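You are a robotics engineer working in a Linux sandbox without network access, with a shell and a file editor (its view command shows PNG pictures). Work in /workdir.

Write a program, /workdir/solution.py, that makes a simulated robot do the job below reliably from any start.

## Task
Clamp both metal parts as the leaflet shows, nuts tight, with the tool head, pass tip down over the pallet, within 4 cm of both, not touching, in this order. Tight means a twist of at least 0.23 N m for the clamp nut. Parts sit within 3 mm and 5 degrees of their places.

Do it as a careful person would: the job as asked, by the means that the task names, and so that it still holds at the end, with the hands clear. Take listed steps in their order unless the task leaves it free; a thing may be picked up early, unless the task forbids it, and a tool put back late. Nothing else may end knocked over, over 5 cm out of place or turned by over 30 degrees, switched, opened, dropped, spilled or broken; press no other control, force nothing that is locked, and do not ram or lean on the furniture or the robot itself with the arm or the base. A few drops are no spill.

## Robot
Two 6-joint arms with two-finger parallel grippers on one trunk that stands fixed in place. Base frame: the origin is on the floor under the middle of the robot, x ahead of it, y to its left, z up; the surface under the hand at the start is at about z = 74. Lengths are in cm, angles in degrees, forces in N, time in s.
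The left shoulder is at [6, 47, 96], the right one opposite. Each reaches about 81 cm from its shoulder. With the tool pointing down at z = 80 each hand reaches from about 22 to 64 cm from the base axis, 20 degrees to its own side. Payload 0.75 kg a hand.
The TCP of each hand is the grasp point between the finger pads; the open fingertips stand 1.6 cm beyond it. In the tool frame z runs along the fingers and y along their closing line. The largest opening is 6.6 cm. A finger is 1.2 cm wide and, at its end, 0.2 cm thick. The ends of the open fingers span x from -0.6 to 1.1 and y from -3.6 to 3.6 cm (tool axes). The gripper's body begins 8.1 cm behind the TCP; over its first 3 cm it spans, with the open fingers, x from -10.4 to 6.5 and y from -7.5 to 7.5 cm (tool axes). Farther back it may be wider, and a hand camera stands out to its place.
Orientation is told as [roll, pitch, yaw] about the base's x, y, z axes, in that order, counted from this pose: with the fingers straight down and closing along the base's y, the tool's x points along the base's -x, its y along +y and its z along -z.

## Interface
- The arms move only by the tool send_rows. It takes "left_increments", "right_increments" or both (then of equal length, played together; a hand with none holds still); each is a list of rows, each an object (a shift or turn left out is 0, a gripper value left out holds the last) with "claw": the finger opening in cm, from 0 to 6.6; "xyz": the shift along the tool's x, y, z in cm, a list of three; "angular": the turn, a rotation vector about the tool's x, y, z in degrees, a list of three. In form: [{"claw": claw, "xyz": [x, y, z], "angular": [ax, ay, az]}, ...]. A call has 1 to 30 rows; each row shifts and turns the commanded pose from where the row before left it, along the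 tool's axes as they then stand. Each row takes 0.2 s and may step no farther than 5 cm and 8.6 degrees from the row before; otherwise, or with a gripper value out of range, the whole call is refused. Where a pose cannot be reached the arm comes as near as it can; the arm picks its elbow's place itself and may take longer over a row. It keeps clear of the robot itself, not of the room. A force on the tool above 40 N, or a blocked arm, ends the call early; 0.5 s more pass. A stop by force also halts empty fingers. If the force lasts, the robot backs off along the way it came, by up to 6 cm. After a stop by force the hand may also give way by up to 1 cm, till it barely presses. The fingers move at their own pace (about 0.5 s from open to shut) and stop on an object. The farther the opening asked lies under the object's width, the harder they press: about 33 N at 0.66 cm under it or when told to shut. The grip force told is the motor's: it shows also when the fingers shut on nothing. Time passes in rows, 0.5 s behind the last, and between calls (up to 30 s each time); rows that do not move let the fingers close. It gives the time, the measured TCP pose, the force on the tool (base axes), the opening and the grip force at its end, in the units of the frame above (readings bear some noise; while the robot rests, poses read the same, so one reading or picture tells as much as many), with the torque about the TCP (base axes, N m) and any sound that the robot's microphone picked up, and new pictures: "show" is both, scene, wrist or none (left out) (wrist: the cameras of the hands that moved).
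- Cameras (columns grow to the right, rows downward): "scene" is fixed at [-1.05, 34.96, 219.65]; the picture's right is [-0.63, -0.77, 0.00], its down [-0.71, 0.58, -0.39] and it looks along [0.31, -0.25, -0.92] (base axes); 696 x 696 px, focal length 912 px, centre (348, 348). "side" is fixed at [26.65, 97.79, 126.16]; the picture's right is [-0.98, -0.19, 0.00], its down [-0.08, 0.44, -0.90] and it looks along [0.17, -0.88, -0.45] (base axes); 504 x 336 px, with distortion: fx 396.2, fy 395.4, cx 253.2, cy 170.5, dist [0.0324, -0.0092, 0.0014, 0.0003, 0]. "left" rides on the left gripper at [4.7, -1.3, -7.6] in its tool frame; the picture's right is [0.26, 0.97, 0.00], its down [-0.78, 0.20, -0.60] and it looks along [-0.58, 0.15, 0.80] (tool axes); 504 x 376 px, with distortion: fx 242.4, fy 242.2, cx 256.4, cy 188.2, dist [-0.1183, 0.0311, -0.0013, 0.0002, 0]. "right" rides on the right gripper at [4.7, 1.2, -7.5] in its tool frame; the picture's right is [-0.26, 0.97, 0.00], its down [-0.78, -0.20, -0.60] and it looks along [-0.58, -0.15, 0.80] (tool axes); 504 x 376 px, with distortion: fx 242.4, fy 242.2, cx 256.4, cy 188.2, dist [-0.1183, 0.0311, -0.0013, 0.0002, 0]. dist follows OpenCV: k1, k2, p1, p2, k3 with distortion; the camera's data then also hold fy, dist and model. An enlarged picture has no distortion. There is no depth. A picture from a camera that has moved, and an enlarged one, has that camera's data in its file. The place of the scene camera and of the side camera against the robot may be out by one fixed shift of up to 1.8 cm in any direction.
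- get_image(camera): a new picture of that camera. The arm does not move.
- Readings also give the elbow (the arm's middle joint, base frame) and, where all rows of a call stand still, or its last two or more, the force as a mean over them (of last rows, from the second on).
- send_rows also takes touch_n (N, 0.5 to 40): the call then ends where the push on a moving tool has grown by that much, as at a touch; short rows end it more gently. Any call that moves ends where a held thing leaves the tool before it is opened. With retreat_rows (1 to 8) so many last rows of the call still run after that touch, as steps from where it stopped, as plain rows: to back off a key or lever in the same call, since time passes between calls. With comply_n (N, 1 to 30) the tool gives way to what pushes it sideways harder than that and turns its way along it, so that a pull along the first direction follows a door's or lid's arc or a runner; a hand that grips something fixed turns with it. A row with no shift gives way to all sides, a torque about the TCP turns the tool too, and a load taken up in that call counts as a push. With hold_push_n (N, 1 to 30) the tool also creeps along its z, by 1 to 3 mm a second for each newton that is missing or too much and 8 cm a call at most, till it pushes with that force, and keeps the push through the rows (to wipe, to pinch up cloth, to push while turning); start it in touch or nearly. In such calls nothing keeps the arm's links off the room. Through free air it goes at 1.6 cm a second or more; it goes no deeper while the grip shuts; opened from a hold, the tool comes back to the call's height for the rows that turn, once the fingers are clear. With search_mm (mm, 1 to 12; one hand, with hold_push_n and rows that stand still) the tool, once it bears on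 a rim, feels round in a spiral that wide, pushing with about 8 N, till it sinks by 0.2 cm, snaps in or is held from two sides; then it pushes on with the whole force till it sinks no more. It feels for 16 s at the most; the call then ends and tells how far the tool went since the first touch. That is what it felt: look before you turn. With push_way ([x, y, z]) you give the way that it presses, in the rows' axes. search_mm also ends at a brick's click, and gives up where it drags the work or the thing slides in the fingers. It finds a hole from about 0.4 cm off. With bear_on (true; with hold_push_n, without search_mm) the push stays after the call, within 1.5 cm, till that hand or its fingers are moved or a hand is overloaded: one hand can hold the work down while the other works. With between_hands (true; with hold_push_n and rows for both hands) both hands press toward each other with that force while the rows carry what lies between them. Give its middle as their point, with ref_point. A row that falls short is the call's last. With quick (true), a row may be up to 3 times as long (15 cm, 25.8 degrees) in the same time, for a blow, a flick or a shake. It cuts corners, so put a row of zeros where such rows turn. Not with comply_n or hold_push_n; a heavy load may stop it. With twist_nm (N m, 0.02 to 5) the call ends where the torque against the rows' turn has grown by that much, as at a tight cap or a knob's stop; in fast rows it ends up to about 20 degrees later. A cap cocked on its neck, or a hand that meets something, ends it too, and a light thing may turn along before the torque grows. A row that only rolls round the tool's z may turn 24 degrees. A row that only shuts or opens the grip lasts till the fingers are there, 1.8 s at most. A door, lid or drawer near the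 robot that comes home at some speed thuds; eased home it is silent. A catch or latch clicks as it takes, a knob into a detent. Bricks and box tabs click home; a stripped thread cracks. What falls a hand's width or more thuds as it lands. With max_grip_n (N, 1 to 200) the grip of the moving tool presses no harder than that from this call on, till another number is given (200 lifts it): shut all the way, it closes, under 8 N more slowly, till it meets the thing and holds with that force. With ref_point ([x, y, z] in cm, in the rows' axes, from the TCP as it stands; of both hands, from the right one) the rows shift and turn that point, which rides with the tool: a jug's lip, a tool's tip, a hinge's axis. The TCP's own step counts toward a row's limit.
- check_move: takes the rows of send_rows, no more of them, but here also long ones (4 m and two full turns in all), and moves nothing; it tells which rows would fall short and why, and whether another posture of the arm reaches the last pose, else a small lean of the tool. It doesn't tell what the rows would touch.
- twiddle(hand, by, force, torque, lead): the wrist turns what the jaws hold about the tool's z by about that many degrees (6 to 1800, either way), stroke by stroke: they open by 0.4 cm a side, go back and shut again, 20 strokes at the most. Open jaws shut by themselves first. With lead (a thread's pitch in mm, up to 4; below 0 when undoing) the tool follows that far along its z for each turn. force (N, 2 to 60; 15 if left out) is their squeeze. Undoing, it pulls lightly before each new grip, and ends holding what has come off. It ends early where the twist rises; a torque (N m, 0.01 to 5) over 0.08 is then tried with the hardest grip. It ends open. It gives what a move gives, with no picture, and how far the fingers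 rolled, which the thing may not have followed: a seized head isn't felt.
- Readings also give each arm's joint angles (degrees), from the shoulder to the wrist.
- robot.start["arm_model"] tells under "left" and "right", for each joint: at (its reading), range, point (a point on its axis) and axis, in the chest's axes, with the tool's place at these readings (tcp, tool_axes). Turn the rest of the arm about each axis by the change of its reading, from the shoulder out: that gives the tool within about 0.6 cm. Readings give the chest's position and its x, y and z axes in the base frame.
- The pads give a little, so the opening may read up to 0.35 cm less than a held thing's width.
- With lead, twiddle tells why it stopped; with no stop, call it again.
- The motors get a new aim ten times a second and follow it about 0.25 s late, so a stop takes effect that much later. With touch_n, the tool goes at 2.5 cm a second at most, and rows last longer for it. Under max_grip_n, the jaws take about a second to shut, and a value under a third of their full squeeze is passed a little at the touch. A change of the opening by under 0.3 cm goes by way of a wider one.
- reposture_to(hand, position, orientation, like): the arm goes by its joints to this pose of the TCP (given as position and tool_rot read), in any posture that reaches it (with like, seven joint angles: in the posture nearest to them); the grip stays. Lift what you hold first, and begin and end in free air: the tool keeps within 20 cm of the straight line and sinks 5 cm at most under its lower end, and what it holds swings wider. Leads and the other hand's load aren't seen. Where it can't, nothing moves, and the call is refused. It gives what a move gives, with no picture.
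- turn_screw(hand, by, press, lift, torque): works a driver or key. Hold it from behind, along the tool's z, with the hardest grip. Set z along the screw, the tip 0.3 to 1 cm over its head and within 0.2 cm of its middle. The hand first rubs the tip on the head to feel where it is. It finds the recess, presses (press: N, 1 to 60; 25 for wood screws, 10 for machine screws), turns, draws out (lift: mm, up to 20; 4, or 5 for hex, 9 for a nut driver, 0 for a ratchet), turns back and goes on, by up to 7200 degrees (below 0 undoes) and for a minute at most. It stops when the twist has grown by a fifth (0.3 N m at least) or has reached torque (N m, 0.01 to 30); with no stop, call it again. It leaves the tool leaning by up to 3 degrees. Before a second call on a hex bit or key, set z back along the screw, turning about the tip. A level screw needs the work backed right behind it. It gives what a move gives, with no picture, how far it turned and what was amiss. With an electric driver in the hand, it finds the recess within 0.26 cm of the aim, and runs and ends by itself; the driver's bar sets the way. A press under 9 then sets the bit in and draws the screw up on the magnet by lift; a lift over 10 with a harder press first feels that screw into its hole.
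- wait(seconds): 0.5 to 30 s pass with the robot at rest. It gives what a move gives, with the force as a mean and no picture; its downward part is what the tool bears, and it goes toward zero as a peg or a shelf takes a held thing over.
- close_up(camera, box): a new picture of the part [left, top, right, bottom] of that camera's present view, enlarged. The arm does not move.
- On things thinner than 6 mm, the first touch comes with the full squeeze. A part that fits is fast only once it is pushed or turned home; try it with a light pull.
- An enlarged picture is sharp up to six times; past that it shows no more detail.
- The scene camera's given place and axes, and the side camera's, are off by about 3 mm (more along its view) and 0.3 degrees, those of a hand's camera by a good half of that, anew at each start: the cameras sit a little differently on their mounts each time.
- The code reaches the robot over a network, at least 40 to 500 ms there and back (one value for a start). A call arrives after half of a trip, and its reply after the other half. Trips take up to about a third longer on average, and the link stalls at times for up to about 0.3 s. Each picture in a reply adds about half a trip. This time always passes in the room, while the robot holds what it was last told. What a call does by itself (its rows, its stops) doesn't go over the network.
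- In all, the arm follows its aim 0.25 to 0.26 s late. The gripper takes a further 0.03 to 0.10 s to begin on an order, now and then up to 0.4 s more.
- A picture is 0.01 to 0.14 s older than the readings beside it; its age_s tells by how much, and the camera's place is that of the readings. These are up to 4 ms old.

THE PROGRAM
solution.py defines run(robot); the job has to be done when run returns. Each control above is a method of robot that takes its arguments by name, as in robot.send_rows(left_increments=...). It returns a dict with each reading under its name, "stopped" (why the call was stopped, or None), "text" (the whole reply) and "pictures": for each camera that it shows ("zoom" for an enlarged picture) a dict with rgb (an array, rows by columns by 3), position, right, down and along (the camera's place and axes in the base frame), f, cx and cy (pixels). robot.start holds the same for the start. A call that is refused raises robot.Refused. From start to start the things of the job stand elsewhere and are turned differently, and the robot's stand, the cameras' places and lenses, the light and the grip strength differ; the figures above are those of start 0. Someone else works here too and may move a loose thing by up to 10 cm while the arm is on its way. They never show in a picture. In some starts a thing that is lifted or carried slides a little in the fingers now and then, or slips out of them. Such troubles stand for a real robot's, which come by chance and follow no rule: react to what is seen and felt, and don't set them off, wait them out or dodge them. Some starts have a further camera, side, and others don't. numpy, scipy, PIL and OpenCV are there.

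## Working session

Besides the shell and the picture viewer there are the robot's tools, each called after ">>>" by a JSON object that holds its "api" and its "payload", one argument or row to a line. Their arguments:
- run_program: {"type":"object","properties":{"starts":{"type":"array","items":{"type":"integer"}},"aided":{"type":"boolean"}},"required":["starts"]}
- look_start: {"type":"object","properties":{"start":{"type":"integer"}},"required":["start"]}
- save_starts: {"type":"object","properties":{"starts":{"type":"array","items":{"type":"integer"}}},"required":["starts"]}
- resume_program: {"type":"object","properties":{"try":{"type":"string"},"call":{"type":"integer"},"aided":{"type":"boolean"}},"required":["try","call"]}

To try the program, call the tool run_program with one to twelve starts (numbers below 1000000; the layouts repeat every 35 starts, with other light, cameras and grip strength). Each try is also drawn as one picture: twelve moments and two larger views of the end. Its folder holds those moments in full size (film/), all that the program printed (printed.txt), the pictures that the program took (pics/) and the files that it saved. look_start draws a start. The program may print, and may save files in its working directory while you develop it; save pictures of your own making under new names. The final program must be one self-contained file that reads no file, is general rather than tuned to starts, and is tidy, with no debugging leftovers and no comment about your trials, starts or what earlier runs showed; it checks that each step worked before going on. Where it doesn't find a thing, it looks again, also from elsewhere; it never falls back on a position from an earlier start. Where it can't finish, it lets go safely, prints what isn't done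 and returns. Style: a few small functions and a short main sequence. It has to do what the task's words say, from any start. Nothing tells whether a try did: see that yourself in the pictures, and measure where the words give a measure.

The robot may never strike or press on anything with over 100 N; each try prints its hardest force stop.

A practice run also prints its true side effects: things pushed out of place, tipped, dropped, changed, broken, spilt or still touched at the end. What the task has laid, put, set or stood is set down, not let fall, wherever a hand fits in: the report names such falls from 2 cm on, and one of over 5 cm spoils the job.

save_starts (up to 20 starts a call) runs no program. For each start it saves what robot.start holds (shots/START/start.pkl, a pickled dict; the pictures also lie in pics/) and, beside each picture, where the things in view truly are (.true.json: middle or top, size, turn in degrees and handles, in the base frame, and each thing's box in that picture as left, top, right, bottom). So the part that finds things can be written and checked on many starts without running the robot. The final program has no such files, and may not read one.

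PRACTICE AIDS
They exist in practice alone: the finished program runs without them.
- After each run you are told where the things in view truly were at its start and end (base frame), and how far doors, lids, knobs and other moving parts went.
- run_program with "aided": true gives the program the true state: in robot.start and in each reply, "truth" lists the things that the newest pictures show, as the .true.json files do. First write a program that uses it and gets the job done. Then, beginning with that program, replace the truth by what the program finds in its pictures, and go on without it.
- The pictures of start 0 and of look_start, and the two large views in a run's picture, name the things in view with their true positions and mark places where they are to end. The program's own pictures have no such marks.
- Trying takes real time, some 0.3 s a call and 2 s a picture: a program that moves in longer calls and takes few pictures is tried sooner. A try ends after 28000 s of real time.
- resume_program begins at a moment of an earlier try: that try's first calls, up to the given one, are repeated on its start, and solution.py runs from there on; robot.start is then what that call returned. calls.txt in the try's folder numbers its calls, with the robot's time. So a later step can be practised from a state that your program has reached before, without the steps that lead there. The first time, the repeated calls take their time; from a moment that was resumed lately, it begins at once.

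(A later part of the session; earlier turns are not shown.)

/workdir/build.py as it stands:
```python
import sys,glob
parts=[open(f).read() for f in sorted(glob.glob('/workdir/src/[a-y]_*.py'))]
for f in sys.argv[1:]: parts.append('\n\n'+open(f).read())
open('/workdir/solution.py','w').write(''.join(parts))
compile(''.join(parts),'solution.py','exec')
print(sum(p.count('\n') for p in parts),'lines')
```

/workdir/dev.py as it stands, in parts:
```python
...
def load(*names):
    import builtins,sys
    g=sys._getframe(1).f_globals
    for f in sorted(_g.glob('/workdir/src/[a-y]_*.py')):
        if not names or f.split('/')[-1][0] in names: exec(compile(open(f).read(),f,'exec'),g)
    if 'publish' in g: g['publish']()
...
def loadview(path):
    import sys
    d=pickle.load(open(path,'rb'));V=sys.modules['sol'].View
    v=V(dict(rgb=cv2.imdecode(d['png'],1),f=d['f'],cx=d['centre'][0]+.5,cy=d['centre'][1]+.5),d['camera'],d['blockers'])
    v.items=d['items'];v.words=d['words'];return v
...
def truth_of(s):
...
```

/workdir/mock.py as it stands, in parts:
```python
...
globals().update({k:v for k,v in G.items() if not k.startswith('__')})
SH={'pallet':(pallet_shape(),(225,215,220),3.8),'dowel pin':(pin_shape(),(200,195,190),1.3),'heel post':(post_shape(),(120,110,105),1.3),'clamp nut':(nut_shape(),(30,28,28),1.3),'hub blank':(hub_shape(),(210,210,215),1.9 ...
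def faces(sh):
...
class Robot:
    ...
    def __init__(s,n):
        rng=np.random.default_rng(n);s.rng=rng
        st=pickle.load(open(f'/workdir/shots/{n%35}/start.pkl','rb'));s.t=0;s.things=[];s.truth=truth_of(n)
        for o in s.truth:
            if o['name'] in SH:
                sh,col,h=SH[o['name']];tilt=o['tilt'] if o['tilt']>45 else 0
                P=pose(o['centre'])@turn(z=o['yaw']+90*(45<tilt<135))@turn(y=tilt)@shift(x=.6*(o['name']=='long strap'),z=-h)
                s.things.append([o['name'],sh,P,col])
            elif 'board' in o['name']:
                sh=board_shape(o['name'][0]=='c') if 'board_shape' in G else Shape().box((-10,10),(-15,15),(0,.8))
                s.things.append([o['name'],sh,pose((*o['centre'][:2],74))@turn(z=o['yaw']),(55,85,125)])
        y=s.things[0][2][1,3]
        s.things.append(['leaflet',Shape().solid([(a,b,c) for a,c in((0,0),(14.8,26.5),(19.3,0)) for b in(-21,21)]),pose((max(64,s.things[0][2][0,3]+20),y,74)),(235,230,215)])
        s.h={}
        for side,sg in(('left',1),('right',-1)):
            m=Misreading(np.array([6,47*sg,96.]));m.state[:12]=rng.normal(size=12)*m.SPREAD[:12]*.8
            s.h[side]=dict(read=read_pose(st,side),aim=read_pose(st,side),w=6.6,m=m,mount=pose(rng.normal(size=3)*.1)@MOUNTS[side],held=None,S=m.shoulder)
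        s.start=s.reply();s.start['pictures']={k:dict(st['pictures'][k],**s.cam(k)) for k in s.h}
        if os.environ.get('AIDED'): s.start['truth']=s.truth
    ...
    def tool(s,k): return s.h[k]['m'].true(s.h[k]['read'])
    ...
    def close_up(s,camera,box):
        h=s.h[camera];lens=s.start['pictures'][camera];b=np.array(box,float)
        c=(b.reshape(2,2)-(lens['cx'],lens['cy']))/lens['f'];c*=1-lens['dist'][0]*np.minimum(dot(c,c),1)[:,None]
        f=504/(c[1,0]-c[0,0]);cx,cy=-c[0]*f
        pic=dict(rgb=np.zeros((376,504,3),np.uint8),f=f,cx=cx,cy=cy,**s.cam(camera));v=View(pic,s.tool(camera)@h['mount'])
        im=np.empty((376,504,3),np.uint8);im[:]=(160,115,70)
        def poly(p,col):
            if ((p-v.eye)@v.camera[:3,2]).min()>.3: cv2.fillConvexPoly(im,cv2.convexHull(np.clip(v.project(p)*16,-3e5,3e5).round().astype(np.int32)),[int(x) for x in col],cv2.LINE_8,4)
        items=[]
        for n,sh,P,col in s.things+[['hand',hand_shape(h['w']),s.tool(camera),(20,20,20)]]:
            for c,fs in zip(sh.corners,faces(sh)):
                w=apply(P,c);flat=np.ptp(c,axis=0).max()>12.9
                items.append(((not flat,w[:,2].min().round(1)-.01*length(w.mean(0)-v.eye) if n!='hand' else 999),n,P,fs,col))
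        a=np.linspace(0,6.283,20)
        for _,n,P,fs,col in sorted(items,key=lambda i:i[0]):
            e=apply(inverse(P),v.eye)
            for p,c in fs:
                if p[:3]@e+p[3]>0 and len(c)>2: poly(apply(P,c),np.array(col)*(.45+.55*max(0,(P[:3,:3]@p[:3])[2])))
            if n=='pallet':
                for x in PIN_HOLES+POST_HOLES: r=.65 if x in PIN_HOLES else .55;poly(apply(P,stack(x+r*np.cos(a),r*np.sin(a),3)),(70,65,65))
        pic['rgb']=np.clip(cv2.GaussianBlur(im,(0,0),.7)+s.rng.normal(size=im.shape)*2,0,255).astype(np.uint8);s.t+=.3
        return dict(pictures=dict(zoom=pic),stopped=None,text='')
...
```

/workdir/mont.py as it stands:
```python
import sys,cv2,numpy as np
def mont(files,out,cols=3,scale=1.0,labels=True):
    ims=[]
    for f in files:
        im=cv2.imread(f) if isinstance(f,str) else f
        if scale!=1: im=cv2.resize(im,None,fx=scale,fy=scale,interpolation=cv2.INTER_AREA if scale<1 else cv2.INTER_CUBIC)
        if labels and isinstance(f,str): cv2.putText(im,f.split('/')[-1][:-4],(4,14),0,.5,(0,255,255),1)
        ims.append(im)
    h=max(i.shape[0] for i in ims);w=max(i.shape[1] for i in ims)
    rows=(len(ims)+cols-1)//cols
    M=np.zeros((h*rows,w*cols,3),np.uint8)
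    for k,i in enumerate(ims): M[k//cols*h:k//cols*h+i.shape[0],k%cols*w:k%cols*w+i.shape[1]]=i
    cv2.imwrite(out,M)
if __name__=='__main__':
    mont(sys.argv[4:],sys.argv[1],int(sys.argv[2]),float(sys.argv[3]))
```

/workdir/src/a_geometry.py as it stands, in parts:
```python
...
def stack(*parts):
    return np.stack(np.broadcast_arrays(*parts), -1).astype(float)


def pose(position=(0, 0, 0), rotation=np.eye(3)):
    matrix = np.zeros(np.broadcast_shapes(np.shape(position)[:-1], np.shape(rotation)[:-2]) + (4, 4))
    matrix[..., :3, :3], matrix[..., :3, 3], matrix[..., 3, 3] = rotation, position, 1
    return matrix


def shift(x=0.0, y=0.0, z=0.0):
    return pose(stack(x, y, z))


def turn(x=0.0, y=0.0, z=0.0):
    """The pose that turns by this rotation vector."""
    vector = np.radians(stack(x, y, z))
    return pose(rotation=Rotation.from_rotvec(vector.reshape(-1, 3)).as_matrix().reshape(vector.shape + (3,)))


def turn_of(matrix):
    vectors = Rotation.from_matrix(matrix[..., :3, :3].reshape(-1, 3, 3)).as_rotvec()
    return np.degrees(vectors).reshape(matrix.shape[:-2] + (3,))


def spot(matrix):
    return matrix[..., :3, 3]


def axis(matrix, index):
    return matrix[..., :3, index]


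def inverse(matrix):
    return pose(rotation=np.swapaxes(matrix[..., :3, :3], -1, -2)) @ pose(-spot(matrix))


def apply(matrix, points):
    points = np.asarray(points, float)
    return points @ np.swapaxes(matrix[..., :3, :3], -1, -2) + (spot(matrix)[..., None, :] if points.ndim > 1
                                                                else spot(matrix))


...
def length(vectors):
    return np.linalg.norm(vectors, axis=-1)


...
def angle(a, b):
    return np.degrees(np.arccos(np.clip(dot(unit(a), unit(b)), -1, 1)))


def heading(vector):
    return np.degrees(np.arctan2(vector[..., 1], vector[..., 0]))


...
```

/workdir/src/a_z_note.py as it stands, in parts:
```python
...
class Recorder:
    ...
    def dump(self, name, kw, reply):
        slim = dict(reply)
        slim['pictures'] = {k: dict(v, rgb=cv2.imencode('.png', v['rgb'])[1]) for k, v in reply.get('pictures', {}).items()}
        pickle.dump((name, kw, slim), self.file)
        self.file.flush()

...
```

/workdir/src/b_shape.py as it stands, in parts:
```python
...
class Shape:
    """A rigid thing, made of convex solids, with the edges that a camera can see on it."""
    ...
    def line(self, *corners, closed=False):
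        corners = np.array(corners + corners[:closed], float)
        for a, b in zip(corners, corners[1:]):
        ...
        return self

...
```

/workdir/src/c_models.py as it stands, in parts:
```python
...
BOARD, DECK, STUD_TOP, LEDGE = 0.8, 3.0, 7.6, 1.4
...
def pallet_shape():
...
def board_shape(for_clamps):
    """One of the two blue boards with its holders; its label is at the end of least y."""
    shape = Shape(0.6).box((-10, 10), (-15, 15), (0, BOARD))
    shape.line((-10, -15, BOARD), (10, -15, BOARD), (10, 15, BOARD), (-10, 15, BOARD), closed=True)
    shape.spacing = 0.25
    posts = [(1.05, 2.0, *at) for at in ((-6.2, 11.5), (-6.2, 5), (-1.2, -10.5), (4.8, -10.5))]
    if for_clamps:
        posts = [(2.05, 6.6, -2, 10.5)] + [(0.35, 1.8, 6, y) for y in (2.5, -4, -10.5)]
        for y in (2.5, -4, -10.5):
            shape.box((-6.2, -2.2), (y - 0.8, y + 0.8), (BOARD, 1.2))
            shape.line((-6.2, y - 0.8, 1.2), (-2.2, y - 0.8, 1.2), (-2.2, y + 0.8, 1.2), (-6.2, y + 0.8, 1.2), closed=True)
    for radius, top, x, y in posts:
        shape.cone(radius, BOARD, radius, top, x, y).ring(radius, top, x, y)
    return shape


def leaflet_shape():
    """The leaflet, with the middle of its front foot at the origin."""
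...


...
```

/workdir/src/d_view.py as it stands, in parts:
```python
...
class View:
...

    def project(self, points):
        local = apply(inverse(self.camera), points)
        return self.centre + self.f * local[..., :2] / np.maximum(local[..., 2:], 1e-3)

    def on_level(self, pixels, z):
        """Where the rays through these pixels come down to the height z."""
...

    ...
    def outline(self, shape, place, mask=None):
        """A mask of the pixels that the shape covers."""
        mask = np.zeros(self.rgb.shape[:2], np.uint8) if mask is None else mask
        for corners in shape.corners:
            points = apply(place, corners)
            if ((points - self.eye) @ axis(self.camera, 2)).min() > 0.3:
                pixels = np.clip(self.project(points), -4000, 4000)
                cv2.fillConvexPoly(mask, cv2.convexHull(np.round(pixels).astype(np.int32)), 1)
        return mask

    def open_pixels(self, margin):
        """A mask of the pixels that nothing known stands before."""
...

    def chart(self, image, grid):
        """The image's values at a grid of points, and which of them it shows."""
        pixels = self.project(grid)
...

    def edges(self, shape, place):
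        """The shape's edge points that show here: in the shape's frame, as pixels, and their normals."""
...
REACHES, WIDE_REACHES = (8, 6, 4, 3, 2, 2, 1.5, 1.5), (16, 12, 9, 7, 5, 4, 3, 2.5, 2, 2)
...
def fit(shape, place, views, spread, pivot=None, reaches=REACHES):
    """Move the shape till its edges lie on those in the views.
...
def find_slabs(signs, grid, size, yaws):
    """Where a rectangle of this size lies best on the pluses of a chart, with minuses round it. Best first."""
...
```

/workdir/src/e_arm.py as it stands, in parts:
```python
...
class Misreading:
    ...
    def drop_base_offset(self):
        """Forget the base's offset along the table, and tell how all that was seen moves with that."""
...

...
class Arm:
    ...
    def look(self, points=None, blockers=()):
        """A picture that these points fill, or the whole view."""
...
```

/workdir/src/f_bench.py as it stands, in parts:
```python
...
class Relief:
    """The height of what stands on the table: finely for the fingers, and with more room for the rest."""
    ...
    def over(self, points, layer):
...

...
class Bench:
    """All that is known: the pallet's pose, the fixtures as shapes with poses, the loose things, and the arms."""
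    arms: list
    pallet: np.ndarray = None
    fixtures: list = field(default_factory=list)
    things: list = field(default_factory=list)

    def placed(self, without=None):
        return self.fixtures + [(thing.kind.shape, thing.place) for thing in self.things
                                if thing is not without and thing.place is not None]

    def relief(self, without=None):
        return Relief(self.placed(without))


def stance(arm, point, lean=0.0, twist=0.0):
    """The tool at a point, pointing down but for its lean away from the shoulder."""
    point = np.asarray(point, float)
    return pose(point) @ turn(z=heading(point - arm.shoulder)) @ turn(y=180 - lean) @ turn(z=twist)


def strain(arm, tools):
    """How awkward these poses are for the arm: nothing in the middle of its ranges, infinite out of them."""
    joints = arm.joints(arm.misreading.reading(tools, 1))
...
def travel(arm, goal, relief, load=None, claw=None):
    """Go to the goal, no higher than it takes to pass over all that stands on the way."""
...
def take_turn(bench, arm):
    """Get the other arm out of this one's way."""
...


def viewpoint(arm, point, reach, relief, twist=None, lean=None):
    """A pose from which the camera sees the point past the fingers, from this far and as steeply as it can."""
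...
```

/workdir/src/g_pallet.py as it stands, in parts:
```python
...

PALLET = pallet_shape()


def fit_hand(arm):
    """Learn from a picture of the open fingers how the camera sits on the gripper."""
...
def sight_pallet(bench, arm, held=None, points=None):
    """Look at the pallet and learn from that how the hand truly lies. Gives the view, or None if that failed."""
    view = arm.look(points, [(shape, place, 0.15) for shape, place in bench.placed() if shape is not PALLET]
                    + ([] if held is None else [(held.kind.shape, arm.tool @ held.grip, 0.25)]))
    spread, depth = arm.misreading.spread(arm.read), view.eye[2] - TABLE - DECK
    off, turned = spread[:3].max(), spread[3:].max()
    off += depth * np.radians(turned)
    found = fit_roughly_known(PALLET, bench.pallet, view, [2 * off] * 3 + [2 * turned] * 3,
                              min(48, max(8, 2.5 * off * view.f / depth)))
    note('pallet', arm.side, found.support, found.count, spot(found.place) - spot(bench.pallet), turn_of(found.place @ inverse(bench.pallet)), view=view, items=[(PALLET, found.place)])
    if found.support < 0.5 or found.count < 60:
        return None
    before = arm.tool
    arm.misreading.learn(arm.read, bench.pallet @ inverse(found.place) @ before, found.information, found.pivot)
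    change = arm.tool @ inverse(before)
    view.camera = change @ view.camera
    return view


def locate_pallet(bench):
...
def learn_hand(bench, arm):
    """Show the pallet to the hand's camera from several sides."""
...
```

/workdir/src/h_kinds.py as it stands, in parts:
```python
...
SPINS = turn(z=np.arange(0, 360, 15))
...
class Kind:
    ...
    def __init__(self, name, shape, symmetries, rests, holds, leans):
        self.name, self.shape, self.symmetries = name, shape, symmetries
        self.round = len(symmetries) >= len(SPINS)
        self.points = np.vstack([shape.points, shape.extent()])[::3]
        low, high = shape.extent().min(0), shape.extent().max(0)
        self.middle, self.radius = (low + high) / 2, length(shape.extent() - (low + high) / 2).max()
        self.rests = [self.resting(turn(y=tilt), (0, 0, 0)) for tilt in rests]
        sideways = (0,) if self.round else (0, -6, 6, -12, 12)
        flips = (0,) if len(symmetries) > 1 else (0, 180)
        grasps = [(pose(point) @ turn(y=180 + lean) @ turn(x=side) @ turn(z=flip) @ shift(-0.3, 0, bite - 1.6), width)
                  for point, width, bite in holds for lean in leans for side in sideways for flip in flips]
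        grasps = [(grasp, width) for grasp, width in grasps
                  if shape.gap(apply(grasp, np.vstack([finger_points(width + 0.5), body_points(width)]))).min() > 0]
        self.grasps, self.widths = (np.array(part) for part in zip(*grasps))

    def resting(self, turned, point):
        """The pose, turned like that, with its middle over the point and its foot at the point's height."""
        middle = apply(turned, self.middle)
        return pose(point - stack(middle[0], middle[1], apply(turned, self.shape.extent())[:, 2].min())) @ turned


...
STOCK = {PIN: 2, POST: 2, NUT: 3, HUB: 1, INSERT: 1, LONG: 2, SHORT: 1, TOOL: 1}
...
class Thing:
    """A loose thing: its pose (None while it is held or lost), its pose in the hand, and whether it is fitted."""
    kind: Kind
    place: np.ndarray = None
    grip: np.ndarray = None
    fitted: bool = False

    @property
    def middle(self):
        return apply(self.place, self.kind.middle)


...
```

View /workdir/view/a.png

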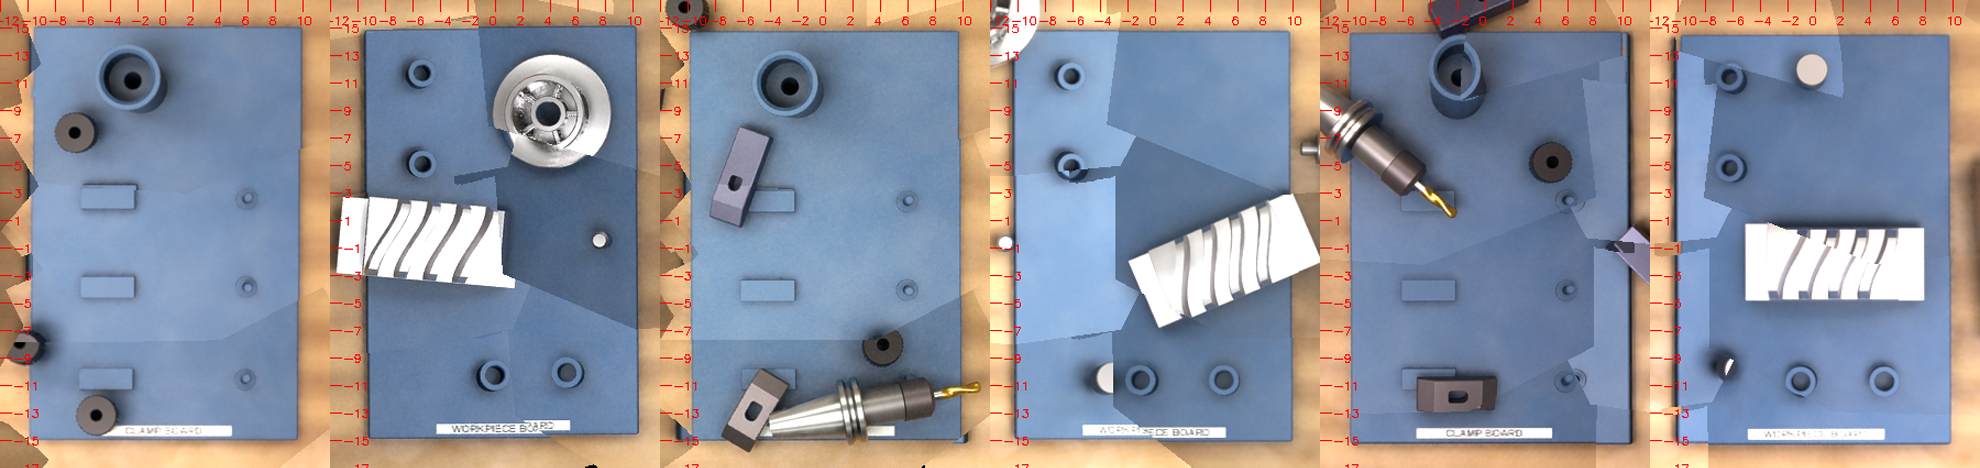

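```bash
cd /workdir; cat > src/j_survey.py <<'E'


# ---------------------------------------------------------------- finding the boards, the leaflet and the things

WOOD, BLUE = np.array([0.55, 0.04]), np.array([-0.38, -0.015])
GRID = stack(np.arange(15, 100, 0.5)[:, None], np.arange(-80, 80, 0.5)[None], TABLE + BOARD / 2)
BOARDS, LEAFLET = (board_shape(False), board_shape(True)), leaflet_shape()


def ground(view):
    """Masks of the table's wood and of the boards' blue."""
    tones = cv2.GaussianBlur(view.tones, (0, 0), 0.8)
    light, hue = tones[..., 0], tones[..., 1:]
    casts = [(hue - plain)[np.abs(hue[..., 0] - plain[0]) < 0.16] for plain in (WOOD, BLUE)]
    warm, green = np.moveaxis(hue - np.median(np.vstack([*casts, np.zeros((2000, 2))]), 0), -1, 0)
    wood = (np.abs(warm - 0.58) < 0.3) & (np.abs(green - 0.2 * warm + 0.07) < 0.06)
    blue = (warm < -0.2) & (np.abs(green + 0.01) < 0.04)
    lit = light > np.median(np.r_[light[wood | blue], 4.8]) - 0.95
    return wood & lit, blue & lit


def chart_ground(views):
    """For each point of GRID: how many views show it as wood, as blue, and at all."""
    counts = np.zeros((3, *GRID.shape[:2]))
    for view in views:
        kinds, seen = view.chart(np.dstack([*ground(view), np.ones(view.rgb.shape[:2])]).astype(np.float32), GRID)
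        counts += np.moveaxis(kinds, -1, 0) * (seen & (angle(GRID - view.eye, -UP) < 55))
    return counts


def find_boards(views):
    wood, blue, seen = chart_ground(views)
    signs = (blue - wood) / np.maximum(seen, 1) * (GRID[..., 0] < 72)
    boards = []
    for _ in BOARDS:
        score, slab = find_slabs(signs, GRID, (20, 30), range(0, 180, 3))[0]
        signs[(np.abs(apply(inverse(slab), GRID)[..., :2]) < (10, 15)).all(-1)] = -1
        slab[2, 3] = TABLE
        fits = [(fit(shape, slab @ turn(z=yaw), views, [1, 1, 0.01, 0.01, 0.01, 2]), shape)
                for shape in BOARDS for yaw in (0, 180)]
        found, shape = max(fits, key=lambda item: item[0].support)
        note('board', score, BOARDS.index(shape), spot(found.place), heading(axis(found.place, 0)), np.array([f.support for f, _ in fits]))
        if score > 0.3:
            boards.append((shape, found.place))
    return boards


def find_leaflet(views):
    wood, blue, seen = chart_ground(views)
    signs = np.where(wood + blue > 0.5, -1, np.minimum(seen, 1)) * (GRID[..., 0] > 50) * (np.abs(GRID[..., 1]) < 45)
    score, slab = find_slabs(signs * (1 - (GRID[..., 0] - 50) / 80), GRID, (19.3, 42), range(-15, 16, 2))[0]
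    place = pose((*spot(slab)[:2], TABLE), slab[:3, :3]) @ shift(x=-9.65)
    found = fit(LEAFLET, place, views, [1.5, 1.5, 0.01, 0.01, 0.01, 3], reaches=WIDE_REACHES)
    note('leaflet', score, spot(place), spot(found.place), heading(axis(found.place, 0)), found.support)
    return [(LEAFLET, found.place)] if score > 0.1 else []


def unexplained(view):
    """1 where something lies on the ground, -1 on the ground, and 0 behind what is known."""
    wood, blue = ground(view)
    return np.where(wood | blue, -1, 1).astype(np.float32) * view.open_pixels(2)


def silhouette(view, shape, place):
    """Weights that add up to 1 on a picture of signs where just this shape lies there."""
    inside = view.outline(shape, place)
    size = 2 * round(0.35 * view.f / length(spot(place) - view.eye)) + 1
    rim = cv2.dilate(inside, cv2.getStructuringElement(cv2.MORPH_ELLIPSE, (size, size))) - inside
    return (0.5 * inside / max(inside.sum(), 1) - 0.5 * rim / max(rim.sum(), 1)).astype(np.float32)


def guesses(view, signs, point):
    """For each way that a thing can rest: where its silhouette lies best in the picture. Best first."""
    small = view.scaled(9 * length(point - view.eye) / view.f)
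    signs = cv2.resize(signs, tuple(small.size), interpolation=cv2.INTER_AREA)
    found = []
    for kind in STOCK:
        for rest in kind.lies:
            place = pose(point) @ rest
            weights = silhouette(small.centred(apply(place, kind.middle), 24 * kind.radius + 14), kind.shape, place)
            scores = cv2.filter2D(signs, -1, weights, borderType=cv2.BORDER_CONSTANT)
            _, score, _, pixel = cv2.minMaxLoc(scores)
            middle = apply(place, kind.middle)
            found.append((score, kind, pose(small.on_level(pixel, middle[2]) - middle) @ place))
    return sorted(found, key=lambda guess: -guess[0])


def identify(view, point):
    """The thing that best explains what lies near this point of the ground, or None."""
    signs, things = unexplained(view), []
    for score, kind, place in guesses(view, signs, point):
        if score > 0.25 and sum(thing.kind is kind for thing in things) < 4 and len(things) < 14:
            found = fit(kind.shape, place, [view], [0.4, 0.4, 0.4, 6, 6, 8], apply(place, kind.middle), WIDE_REACHES)
            cover = np.sum(silhouette(view, kind.shape, found.place) * signs)
            things.append(Thing(kind, found.place, likeness=found.support * max(cover, 0) ** 0.5))
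    best = max(things, key=lambda thing: thing.likeness, default=None)
    return best if best and best.likeness > 0.3 else None


def blobs(view, relief):
    """Points of the ground with something on them, each with the radius that this takes up."""
    shapes = cv2.morphologyEx((unexplained(view) > 0).astype(np.uint8), cv2.MORPH_OPEN, np.ones((5, 5)))
    found = []
    for contour in cv2.findContours(shapes, cv2.RETR_EXTERNAL, cv2.CHAIN_APPROX_SIMPLE)[0]:
        corners = view.on_level(contour[:, 0], TABLE + 1.5)[:, :2].astype(np.float32)
        (x, y), radius = cv2.minEnclosingCircle(corners)
        point = np.array([x, y, TABLE])
        point[2] += min(-relief.over(point, relief.height), BOARD)
        if cv2.contourArea(corners) > 0.35 and radius < 14 and angle(point - view.eye, -UP) < 40:
            found.append((point, radius))
    return found
E
git init -q . 2>/dev/null; python3 - <<'E'
p='/workdir/src/d_view.py';s=open(p).read()
s=s.replace('''    def project(self, points):''','''    def scaled(self, factor):
        view = copy.copy(self)
        view.f, view.centre = self.f * factor, (self.centre + 0.5) * factor - 0.5
        view.size = np.ceil(self.size * factor).astype(int)
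        return view

    def centred(self, point, size):
        """The same camera with a square picture of about this size round a point."""
        view = copy.copy(self)
        view.size = np.full(2, int(size) // 2 * 2 + 1)
        view.centre = self.centre - self.project(point) + view.size // 2
        return view

    def project(self, points):''')
s=s.replace("mask = np.zeros(self.rgb.shape[:2], np.uint8) if mask is None else mask","mask = np.zeros(self.size[::-1], np.uint8) if mask is None else mask")
s=s.replace("mask = np.zeros(self.rgb.shape[:2], np.uint8)\n","mask = np.zeros(self.size[::-1], np.uint8)\n")
open(p,'w').write(s)
p='/workdir/src/h_kinds.py';s=open(p).read()
s=s.replace('''        sideways = (0,) if''','''        self.lies = [turn(z=yaw) @ rest for rest in self.rests for yaw in self.yaws(rest)]
        sideways = (0,) if''')
s=s.replace('''    def resting(self''','''    def yaws(self, rest):
        """The headings, in steps, that make a difference to it as it rests like that."""
        if self.round and abs(rest[2, 2]) > 0.9:
            return [0]
        return range(0, 180 if len(self.symmetries) in (2, 2 * len(SPINS)) else 360, 15)

    def resting(self''')
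s=s.replace("    fitted: bool = False\n","    fitted: bool = False\n    likeness: float = 1.0\n")
open(p,'w').write(s)
p='/workdir/src/c_models.py';s=open(p).read()
s=s.replace('''    shape.spacing = 0.25
    posts''','''    shape.spacing = 0.25
    shape.line((-5, -14, BOARD), (5, -14, BOARD))
    posts''').replace("(2.05, 6.6, -2, 10.5)","(2.05, 6.6, -2.1, 10.5)")
open(p,'w').write(s)
E
mv src/j_handle.py src/k_handle.py; rm -rf .git
cat > /tmp/a.py <<'E'
from dev import *
load()
import glob,time
note=lambda *a,**k:print(*[np.round(x,2) if not isinstance(x,str) else x for x in a])
for s in (0,2,5,9,14,17):
    A=[loadview(f) for f in sorted(glob.glob(f'runs/007_start{s}/dbg/*.pkl'))]
    V=[v for v in A if v.words[0]=='survey'][::2]+A[:10]
    P=A[9].items[0][1]
    for v in V: v.blockers=v.blockers[:1]+[(PALLET,P,0.1)]
    T=truth_of(s);print(s,spot(P).round(1),[(o['name'][:5],o['centre'][:2],o['yaw']) for o in T if 'board' in o['name'] or o['name'] in('leaflet','pallet')])
    t=time.time();find_boards(V);find_leaflet(V);print(time.time()-t)
E
python3 - < /tmp/a.py
```

```text
0 [43.7  5.7 74. ] [('palle', [43.5, 5.0], -90.0), ('clamp', [43.5, -27.5], -90.0), ('workp', [43.4, 39.9], -95.0)]
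board 0.79 1 [ 43.87 -26.8   74.  ] -90.6 [0.28 0.26 0.15 0.3 ]
board 0.72 0 [43.83 41.43 74.  ] 85.16 [0.28 0.25 0.24 0.21]
leaflet 0.6 [64.35  5.83 74.  ] [64.78  5.56 74.  ] 1.37 0.44
3.309021234512329
2 [33.9  9.9 74.3] [('palle', [34.0, 9.5], 91.0), ('clamp', [38.5, -22.5], -90.0), ('leafl', [68.0, 13.3], -92.0)]
board 0.72 0 [36.39 42.71 74.  ] -87.36 [0.17 0.21 0.14 0.15]
board 0.72 1 [ 38.95 -22.06  74.  ] -87.71 [0.29 0.26 0.21 0.33]
leaflet 0.6 [58.36 14.51 74.  ] [58.69 13.97 74.  ] -1.7 0.35
3.3684306144714355
5 [43.6  4.8 74.1] [('palle', [43.5, 5.0], -90.0), ('clamp', [43.5, -27.5], -90.0), ('workp', [43.5, 37.5], -90.0)]
board 0.77 1 [ 43.54 -27.68  74.  ] -89.76 [0.27 0.28 0.21 0.32]
board 0.73 0 [43.06 37.43 74.  ] -89.94 [0.25 0.31 0.2  0.22]
leaflet 0.6 [64.35  4.83 74.  ] [64.18  4.91 74.  ] 1.13 0.46
3.413193464279175
9 [42.  -4.1 74.1] [('palle', [42.1, -4.9], -91.0), ('clamp', [44.3, -38.7], -86.0), ('workp', [43.5, 27.5], -90.0)]
board 0.81 1 [ 44.09 -37.98  74.  ] -87.08 [0.25 0.26 0.18 0.34]
board 0.77 0 [43.62 27.96 74.  ] -90.33 [0.29 0.36 0.22 0.23]
leaflet 0.58 [64.35 -4.33 74.  ] [64.3  -4.95 74.  ] -0.15 0.41
3.3766043186187744
14 [45.1 10.2 73.9] [('palle', [45.2, 10.2], -87.0), ('workp', [43.5, 42.5], -90.0)]
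board 0.83 0 [43.61 42.04 74.  ] -90.92 [0.25 0.4  0.2  0.22]
board 0.71 1 [ 41.93 -21.89  74.  ] -93.26 [0.29 0.32 0.23 0.34]
leaflet 0.57 [64.35 10.17 74.  ] [64.02  9.96 74.  ] -0.14 0.43
3.316668748855591
17 [49.1  1.2 73.8] [('palle', [48.8, 1.1], -85.0), ('clamp', [48.5, -32.5], -90.0), ('workp', [48.5, 32.5], -90.0)]
board 0.79 0 [48.49 32.69 74.  ] -89.86 [0.3  0.37 0.21 0.24]
board 0.77 1 [ 48.7  -32.51  74.  ] -89.9 [0.24 0.25 0.2  0.29]
leaflet 0.54 [69.86 -1.01 74.  ] [69.09 -0.8  74.  ] 1.37 0.37
3.364532470703125
```

```bash
cd /workdir; python3 - <<'E'
p='/workdir/src/j_survey.py';s=open(p).read()
a=s.index('def find_boards');b=s.index('def unexplained')
s=s[:a]+'''def fit_in_turn(shape, place, views):
    """Fit a fixture on the table to each of the views that show most of it, and take the mean."""
    views = sorted(views, key=lambda view: -len(view.edges(shape, place)[0]))[:4]
    fits = [fit(shape, place, [view], [0.8, 0.8, 0.3, 0.5, 0.5, 2]) for view in views]
    weights = [found.support * found.count + 0.01 for found in fits]
    x, y, _, yaw = np.average([[*spot(found.place), turn_of(found.place @ inverse(place))[2]] for found in fits], 0, weights)
    support = sum(weights) / max(sum(found.count for found in fits), 1)
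    return Fit(shift(x, y, TABLE) @ turn(z=heading(axis(place, 0)) + yaw), support, 0)


def find_boards(views):
    wood, blue, seen = chart_ground(views)
    signs = (blue - wood) / np.maximum(seen, 1) * (GRID[..., 0] < 72)
    boards = []
    for _ in BOARDS:
        score, slab = find_slabs(signs, GRID, (20, 30), range(0, 180, 3))[0]
        signs[(np.abs(apply(inverse(slab), GRID)[..., :2]) < (10, 15)).all(-1)] = -1
        slab = fit_in_turn(BOARDS[0], shift(z=-BOARD / 2) @ slab, views).place
        fits = [(fit_in_turn(shape, slab @ turn(z=yaw), views), shape) for shape in BOARDS for yaw in (0, 180)]
        found, shape = max(fits, key=lambda item: item[0].support)
        note('board', score, BOARDS.index(shape), spot(found.place), heading(axis(found.place, 0)), np.array([f.support for f, _ in fits]))
        if score > 0.3:
            boards.append((shape, found.place))
    return boards


def find_leaflet(views):
    wood, blue, seen = chart_ground(views)
    signs = np.where(wood + blue > 0.5, -1, np.minimum(seen, 1)) * (GRID[..., 0] > 50) * (np.abs(GRID[..., 1]) < 45)
    score, slab = find_slabs(signs * (1 - (GRID[..., 0] - 50) / 80), GRID, (19.3, 42), range(-15, 16, 2))[0]
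    found = fit_in_turn(LEAFLET, slab @ shift(-9.65, 0, -BOARD / 2), views)
    note('leaflet', score, spot(slab), spot(found.place), heading(axis(found.place, 0)), found.support)
    return [(LEAFLET, found.place)] if score > 0.1 else []


'''+s[b:]
open(p,'w').write(s)
E
python3 - < /tmp/a.py
```

```text
0 [43.7  5.7 74. ] [('palle', [43.5, 5.0], -90.0), ('clamp', [43.5, -27.5], -90.0), ('workp', [43.4, 39.9], -95.0)]
board 0.79 1 [ 43.54 -26.56  74.  ] -90.0 [0.43 0.5  0.27 0.55]
board 0.72 0 [43.6  40.71 74.  ] -94.86 [0.47 0.61 0.34 0.35]
leaflet 0.6 [74.   6.  74.4] [63.65  6.19 74.  ] 1.0 0.97
2.3001716136932373
2 [33.9  9.9 74.3] [('palle', [34.0, 9.5], 91.0), ('clamp', [38.5, -22.5], -90.0), ('leafl', [68.0, 13.3], -92.0)]
board 0.72 0 [35.31 42.46 74.  ] -87.09 [0.33 0.45 0.27 0.29]
board 0.72 1 [ 39.37 -22.27  74.  ] -87.38 [0.47 0.44 0.28 0.55]
leaflet 0.6 [68.  14.  74.4] [57.37 13.94 74.  ] 0.79 0.79
2.4186599254608154
5 [43.6  4.8 74.1] [('palle', [43.5, 5.0], -90.0), ('clamp', [43.5, -27.5], -90.0), ('workp', [43.5, 37.5], -90.0)]
board 0.77 1 [ 43.92 -27.69  74.  ] -89.78 [0.48 0.52 0.34 0.55]
board 0.73 0 [43.37 37.2  74.  ] -88.93 [0.47 0.56 0.32 0.31]
leaflet 0.6 [74.   5.  74.4] [63.82  4.72 74.  ] 1.3 0.85
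2.337449789047241
9 [42.  -4.1 74.1] [('palle', [42.1, -4.9], -91.0), ('clamp', [44.3, -38.7], -86.0), ('workp', [43.5, 27.5], -90.0)]
board 0.81 1 [ 44.15 -37.82  74.  ] -85.43 [0.46 0.56 0.31 0.58]
board 0.77 0 [43.19 28.   74.  ] -89.95 [0.4  0.69 0.3  0.31]
leaflet 0.58 [74.  -4.5 74.4] [63.85 -4.53 74.  ] 0.21 0.78
2.352494239807129
14 [45.1 10.2 73.9] [('palle', [45.2, 10.2], -87.0), ('workp', [43.5, 42.5], -90.0)]
board 0.83 0 [43.84 42.11 74.  ] -91.33 [0.48 0.69 0.32 0.35]
board 0.71 1 [ 41.97 -21.81  74.  ] -92.6 [0.39 0.47 0.29 0.55]
leaflet 0.57 [74.  10.  74.4] [64.06  9.81 74.  ] -1.18 0.98
2.2962708473205566
17 [49.1  1.2 73.8] [('palle', [48.8, 1.1], -85.0), ('clamp', [48.5, -32.5], -90.0), ('workp', [48.5, 32.5], -90.0)]
board 0.79 0 [48.57 32.71 74.  ] -89.77 [0.54 0.59 0.33 0.36]
board 0.77 1 [ 48.41 -32.1   74.  ] -90.12 [0.43 0.52 0.32 0.59]
leaflet 0.54 [79.5 -0.5 74.4] [68.93 -0.51 74.  ] 0.62 0.98
2.296476125717163
```

```bash
cd /workdir; python3 - <<'E'
p='/workdir/src/j_survey.py';s=open(p).read()
a=s.index('def find_boards');b=s.index('def find_leaflet')
s=s[:a]+'''def find_boards(views):
    wood, blue, seen = chart_ground(views)
    signs = (blue - wood) / np.maximum(seen, 1) * (GRID[..., 0] < 72)
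    fits = []
    for _ in BOARDS:
        slab = find_slabs(signs, GRID, (20, 30), range(0, 180, 3))[0][1]
        signs[(np.abs(apply(inverse(slab), GRID)[..., :2]) < (10, 15)).all(-1)] = -1
        slab = fit_in_turn(BOARDS[0], shift(z=-BOARD / 2) @ slab, views).place
        fits.append([max((fit_in_turn(shape, slab @ turn(z=yaw), views) for yaw in (0, 180)),
                         key=lambda found: found.support) for shape in BOARDS])
    pair = max([fits[0][0], fits[1][1]], [fits[1][0], fits[0][1]], key=lambda pair: pair[0].support + pair[1].support)
    note('boards', *(np.r_[spot(f.place)[:2], heading(axis(f.place, 0)), f.support] for f in pair), np.array([[f.support for f in r] for r in fits]).ravel())
    return [(part, found.place) for shape, found in zip(BOARDS, pair) if found.support > 0.25 for part in (PLATE, shape)]


'''+s[b:]
s=s.replace("BOARDS, LEAFLET = (board_shape(False), board_shape(True)), leaflet_shape()\n","")
s+='''

def overlap(one, other):
    """Whether two things lie in each other."""
    return any(a.kind.shape.gap(apply(inverse(a.place) @ b.place, b.kind.core)).min() < 0
               for a, b in ((one, other), (other, one)))


def admit(bench, thing):
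    """Put a thing on the list, unless one that was made out better lies there."""
    rivals = [other for other in bench.things if other.place is not None and overlap(thing, other)]
    if all(other.likeness < thing.likeness and not other.fitted for other in rivals):
        bench.things = [other for other in bench.things if other not in rivals] + [thing]


def wide_points(arm):
    """Points that frame all that the camera sees past the fingers."""
    return apply(arm.tool @ arm.mount, [(-20, -24, 30), (20, -24, 30), (0, 4, 30)])


def scan(bench, arm, point, reach=32):
    """Look over the ground round a point, and closely at each thing there that is not known for sure."""
    goal = viewpoint(arm, point, reach, bench.relief())
    if goal is None:
        return
    take_turn(bench, arm)
    travel(arm, goal, bench.relief(), claw=OPEN)
    known = bench.blockers(0.1, *(thing for thing in bench.things if thing.likeness < SURE))
    view = arm.look(wide_points(arm), known)
    note('survey', point, view=view)
    bench.bare = bench.bare + chart_ground([view])[:2].sum(0)
    for centre, radius in blobs(view, Relief(bench.fixtures)):
        close = arm.look(frame(centre + UP, max(radius, 2.5) + 1.5), known)
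        for _ in range(3):
            thing = identify(close, centre)
            note('blob', centre, radius, *((thing.kind.name, thing.middle, thing.likeness) if thing else ()), view=close, items=[(thing.kind.shape, thing.place)] if thing else [])
            if thing is None:
                break
            admit(bench, thing)
            close.blockers.append((thing.kind.shape, thing.place, 0.1))
            if not any(length((other - centre)[:2]) < radius for other, _ in blobs(close, Relief([]))):
                break


def learn_bench(bench):
    """Find the pallet, learn the hands on it, and find the boards and the leaflet."""
    first, views = locate_pallet(bench), []
    for arm in sorted(bench.arms, key=lambda arm: arm is not first):
        learn_hand(bench, arm)
        if arm is first:
            bench.pallet[:] = arm.misreading.drop_base_offset() @ bench.pallet
        for x, y in ((52, 4), (53, 22), (51, 42), (36, 44), (36, 26)):
            travel(arm, viewpoint(arm, (x, y * arm.sign, TABLE), 38, bench.relief()), bench.relief())
            views.append(arm.look(None, bench.blockers(0.1)))
            note('overview', x, y, view=views[-1])
    bench.fixtures += find_boards(views) + find_leaflet(views)


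def survey(bench, offset=0.0):
    """Look over all the ground in reach for loose things."""
    for arm in sorted(bench.arms, key=lambda arm: arm.tool[1, 3] * arm.sign):
        for row, y in enumerate((6, 22, 38, 54)):
            for x in (31, 44, 57, 68)[::(-1) ** row]:
                point = np.array([x + offset / 2, (y + offset) * arm.sign, TABLE])
                if x < 60 or Relief(bench.fixtures).over(point, Relief(bench.fixtures).height) > -3:
                    scan(bench, arm, point)
'''
s=s.replace("BOARD / 2)\n\n\ndef ground","BOARD / 2)\nSURE = 0.6\n\n\ndef ground")
open(p,'w').write(s)
p='/workdir/src/c_models.py';s=open(p).read()
s=s.replace('''"""One of the two blue boards with its holders; its label is at the end of least y."""
    shape = Shape(0.6).box((-10, 10), (-15, 15), (0, BOARD))''','''"""The rim, the label and the holders of one of the two blue boards."""
    shape = Shape(0.6).box((-5, 5), (-14.8, -14), (BOARD - 0.2, BOARD))''')
s+='''

PALLET, LEAFLET, BOARDS = pallet_shape(), leaflet_shape(), (board_shape(False), board_shape(True))
PLATE = Shape().box((-10, 10), (-15, 15), (0, BOARD))
'''
open(p,'w').write(s)
p='/workdir/src/g_pallet.py';s=open(p).read()
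s=s.replace("PALLET = pallet_shape()\n\n\n","")
s=s.replace("[(shape, place, 0.15) for shape, place in bench.placed() if shape is not PALLET]","[blocker for blocker in bench.blockers(0.15) if blocker[0] is not PALLET]")
open(p,'w').write(s)
p='/workdir/src/f_bench.py';s=open(p).read()
s=s.replace('''    things: list = field(default_factory=list)

    def placed(self, without=None):
        return self.fixtures + [(thing.kind.shape, thing.place) for thing in self.things
                                if thing is not without and thing.place is not None]

    def relief(self, without=None):
        return Relief(self.placed(without))
''','''    things: list = field(default_factory=list)
    bare: np.ndarray = 0

    def placed(self, *without):
        return self.fixtures + [(thing.kind.shape, thing.place) for thing in self.things
                                if thing not in without and thing.place is not None]

    def blockers(self, margin, *without):
        return [(shape, place, margin) for shape, place in self.placed(*without) if shape is not PLATE]

    def relief(self, *without):
        return Relief(self.placed(*without))


def frame(centre, radius):
    """Points that frame a ball in a picture."""
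    return centre + radius * np.vstack([np.eye(3), -np.eye(3)])
''')
open(p,'w').write(s)
p='/workdir/src/h_kinds.py';s=open(p).read()
s=s.replace('''        self.rests = [self''','''        self.core = self.middle + 0.6 * (self.points - self.middle)
        self.rests = [self''')
open(p,'w').write(s)
p='/workdir/mock.py';s=open(p).read()
s=s.replace("sh=board_shape(o['name'][0]=='c') if 'board_shape' in G else Shape().box((-10,10),(-15,15),(0,.8))","sh=board_shape(o['name'][0]=='c').box((-10,10),(-15,15),(0,.8))").replace("(55,85,125)","(80,100,128)").replace("im[:]=(160,115,70)","im[:]=(160,125,88)").replace("(75,70,100)","(75,68,92)")
open(p,'w').write(s)
E
cat > exp/survey.py <<'E'
@guarded
def run(robot):
    NOTES['keep']=True
    bench=Bench([Arm(robot,'left'),Arm(robot,'right')])
    learn_bench(bench)
    survey(bench)
    pickle.dump(dict(pallet=bench.pallet,fixtures=[([PALLET,LEAFLET,PLATE,*BOARDS].index(s),p) for s,p in bench.fixtures],things=[(t.kind.name,t.place,t.likeness) for t in bench.things],bare=bench.bare),open('bench.pkl','wb'))
    for t in bench.things: note('THING',t.kind.name,t.middle,angle(axis(t.place,2),UP),t.likeness)
E
python3 build.py exp/survey.py; time AIDED=1 python3 mock.py 5; grep -vE "\] (pallet|blob|survey|overview)" /tmp/mock5/log.txt | head -40; grep -c blob /tmp/mock5/log.txt
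```

```text
1619 lines
time 131 [('dowel p', -43.4, -0.7, 0.0), ('dowel p', -17.7, 10.8, 0.0), ('tread i', -27.3, -1.9, 0.8), ('hub bla', -45.1, 16.3, 0.5), ('heel po', -36.3, -10.7, 0.8), ('heel po', -19.2, 6.2, 1.1), ('long st', 17.5, 10.7, 0.0), ('long st', 26.3, 3.6, 1.2), ('short s', 27.4, -12.8, 1.1), ('clamp n', 36.4, -8.4, 0.8), ('clamp n', 22.9, 16.2, 0.0), ('clamp n', 16.8, -9.2, 2.6), ('tool he', 43.1, -11.1, 3.1)]
[46 66s] boards [ 43.34  37.28 -89.94   0.58] [ 43.11 -27.63 -89.77   0.54] [0.51 0.54 0.58 0.32]
[46 66s] leaflet 0.58 [73.00  5.00 74.40] [63.58  4.94 74.00] 0.14 0.97
[124 131s] THING long strap [ 54.27 -11.81  74.28] 0.34 0.82
[124 131s] THING clamp nut [ 34.32 -11.81  75.33] 179.20 0.62
[124 131s] THING clamp nut [ 59.64 -17.92  74.99] 0.98 0.70
[124 131s] THING long strap [ 47.88 -21.59  75.34] 11.12 0.61
[124 131s] THING clamp nut [ 34.91 -31.37  75.97] 1.73 0.76
[124 131s] THING short strap [ 30.52 -22.46  75.73] 2.07 0.58
[124 131s] THING tool head [ 30.84 -30.96  76.99] 90.54 0.64
[124 131s] THING dowel pin [54.19 22.57 75.34] 0.62 0.87
[124 131s] THING heel post [49.62 25.32 74.74] 90.70 0.67
[124 131s] THING tread insert [41.55 32.00 76.79] 4.25 0.70
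[124 131s] THING dowel pin [42.60 48.11 75.38] 0.17 0.84
[124 131s] THING heel post [32.79 41.09 75.85] 0.33 0.60
[124 131s] THING hub blank [60.01 49.95 75.86] 0.77 0.42
[124 131s] cpu 25.19
23
real	0m25.931s
user	0m25.759s
sys	0m0.224s
```

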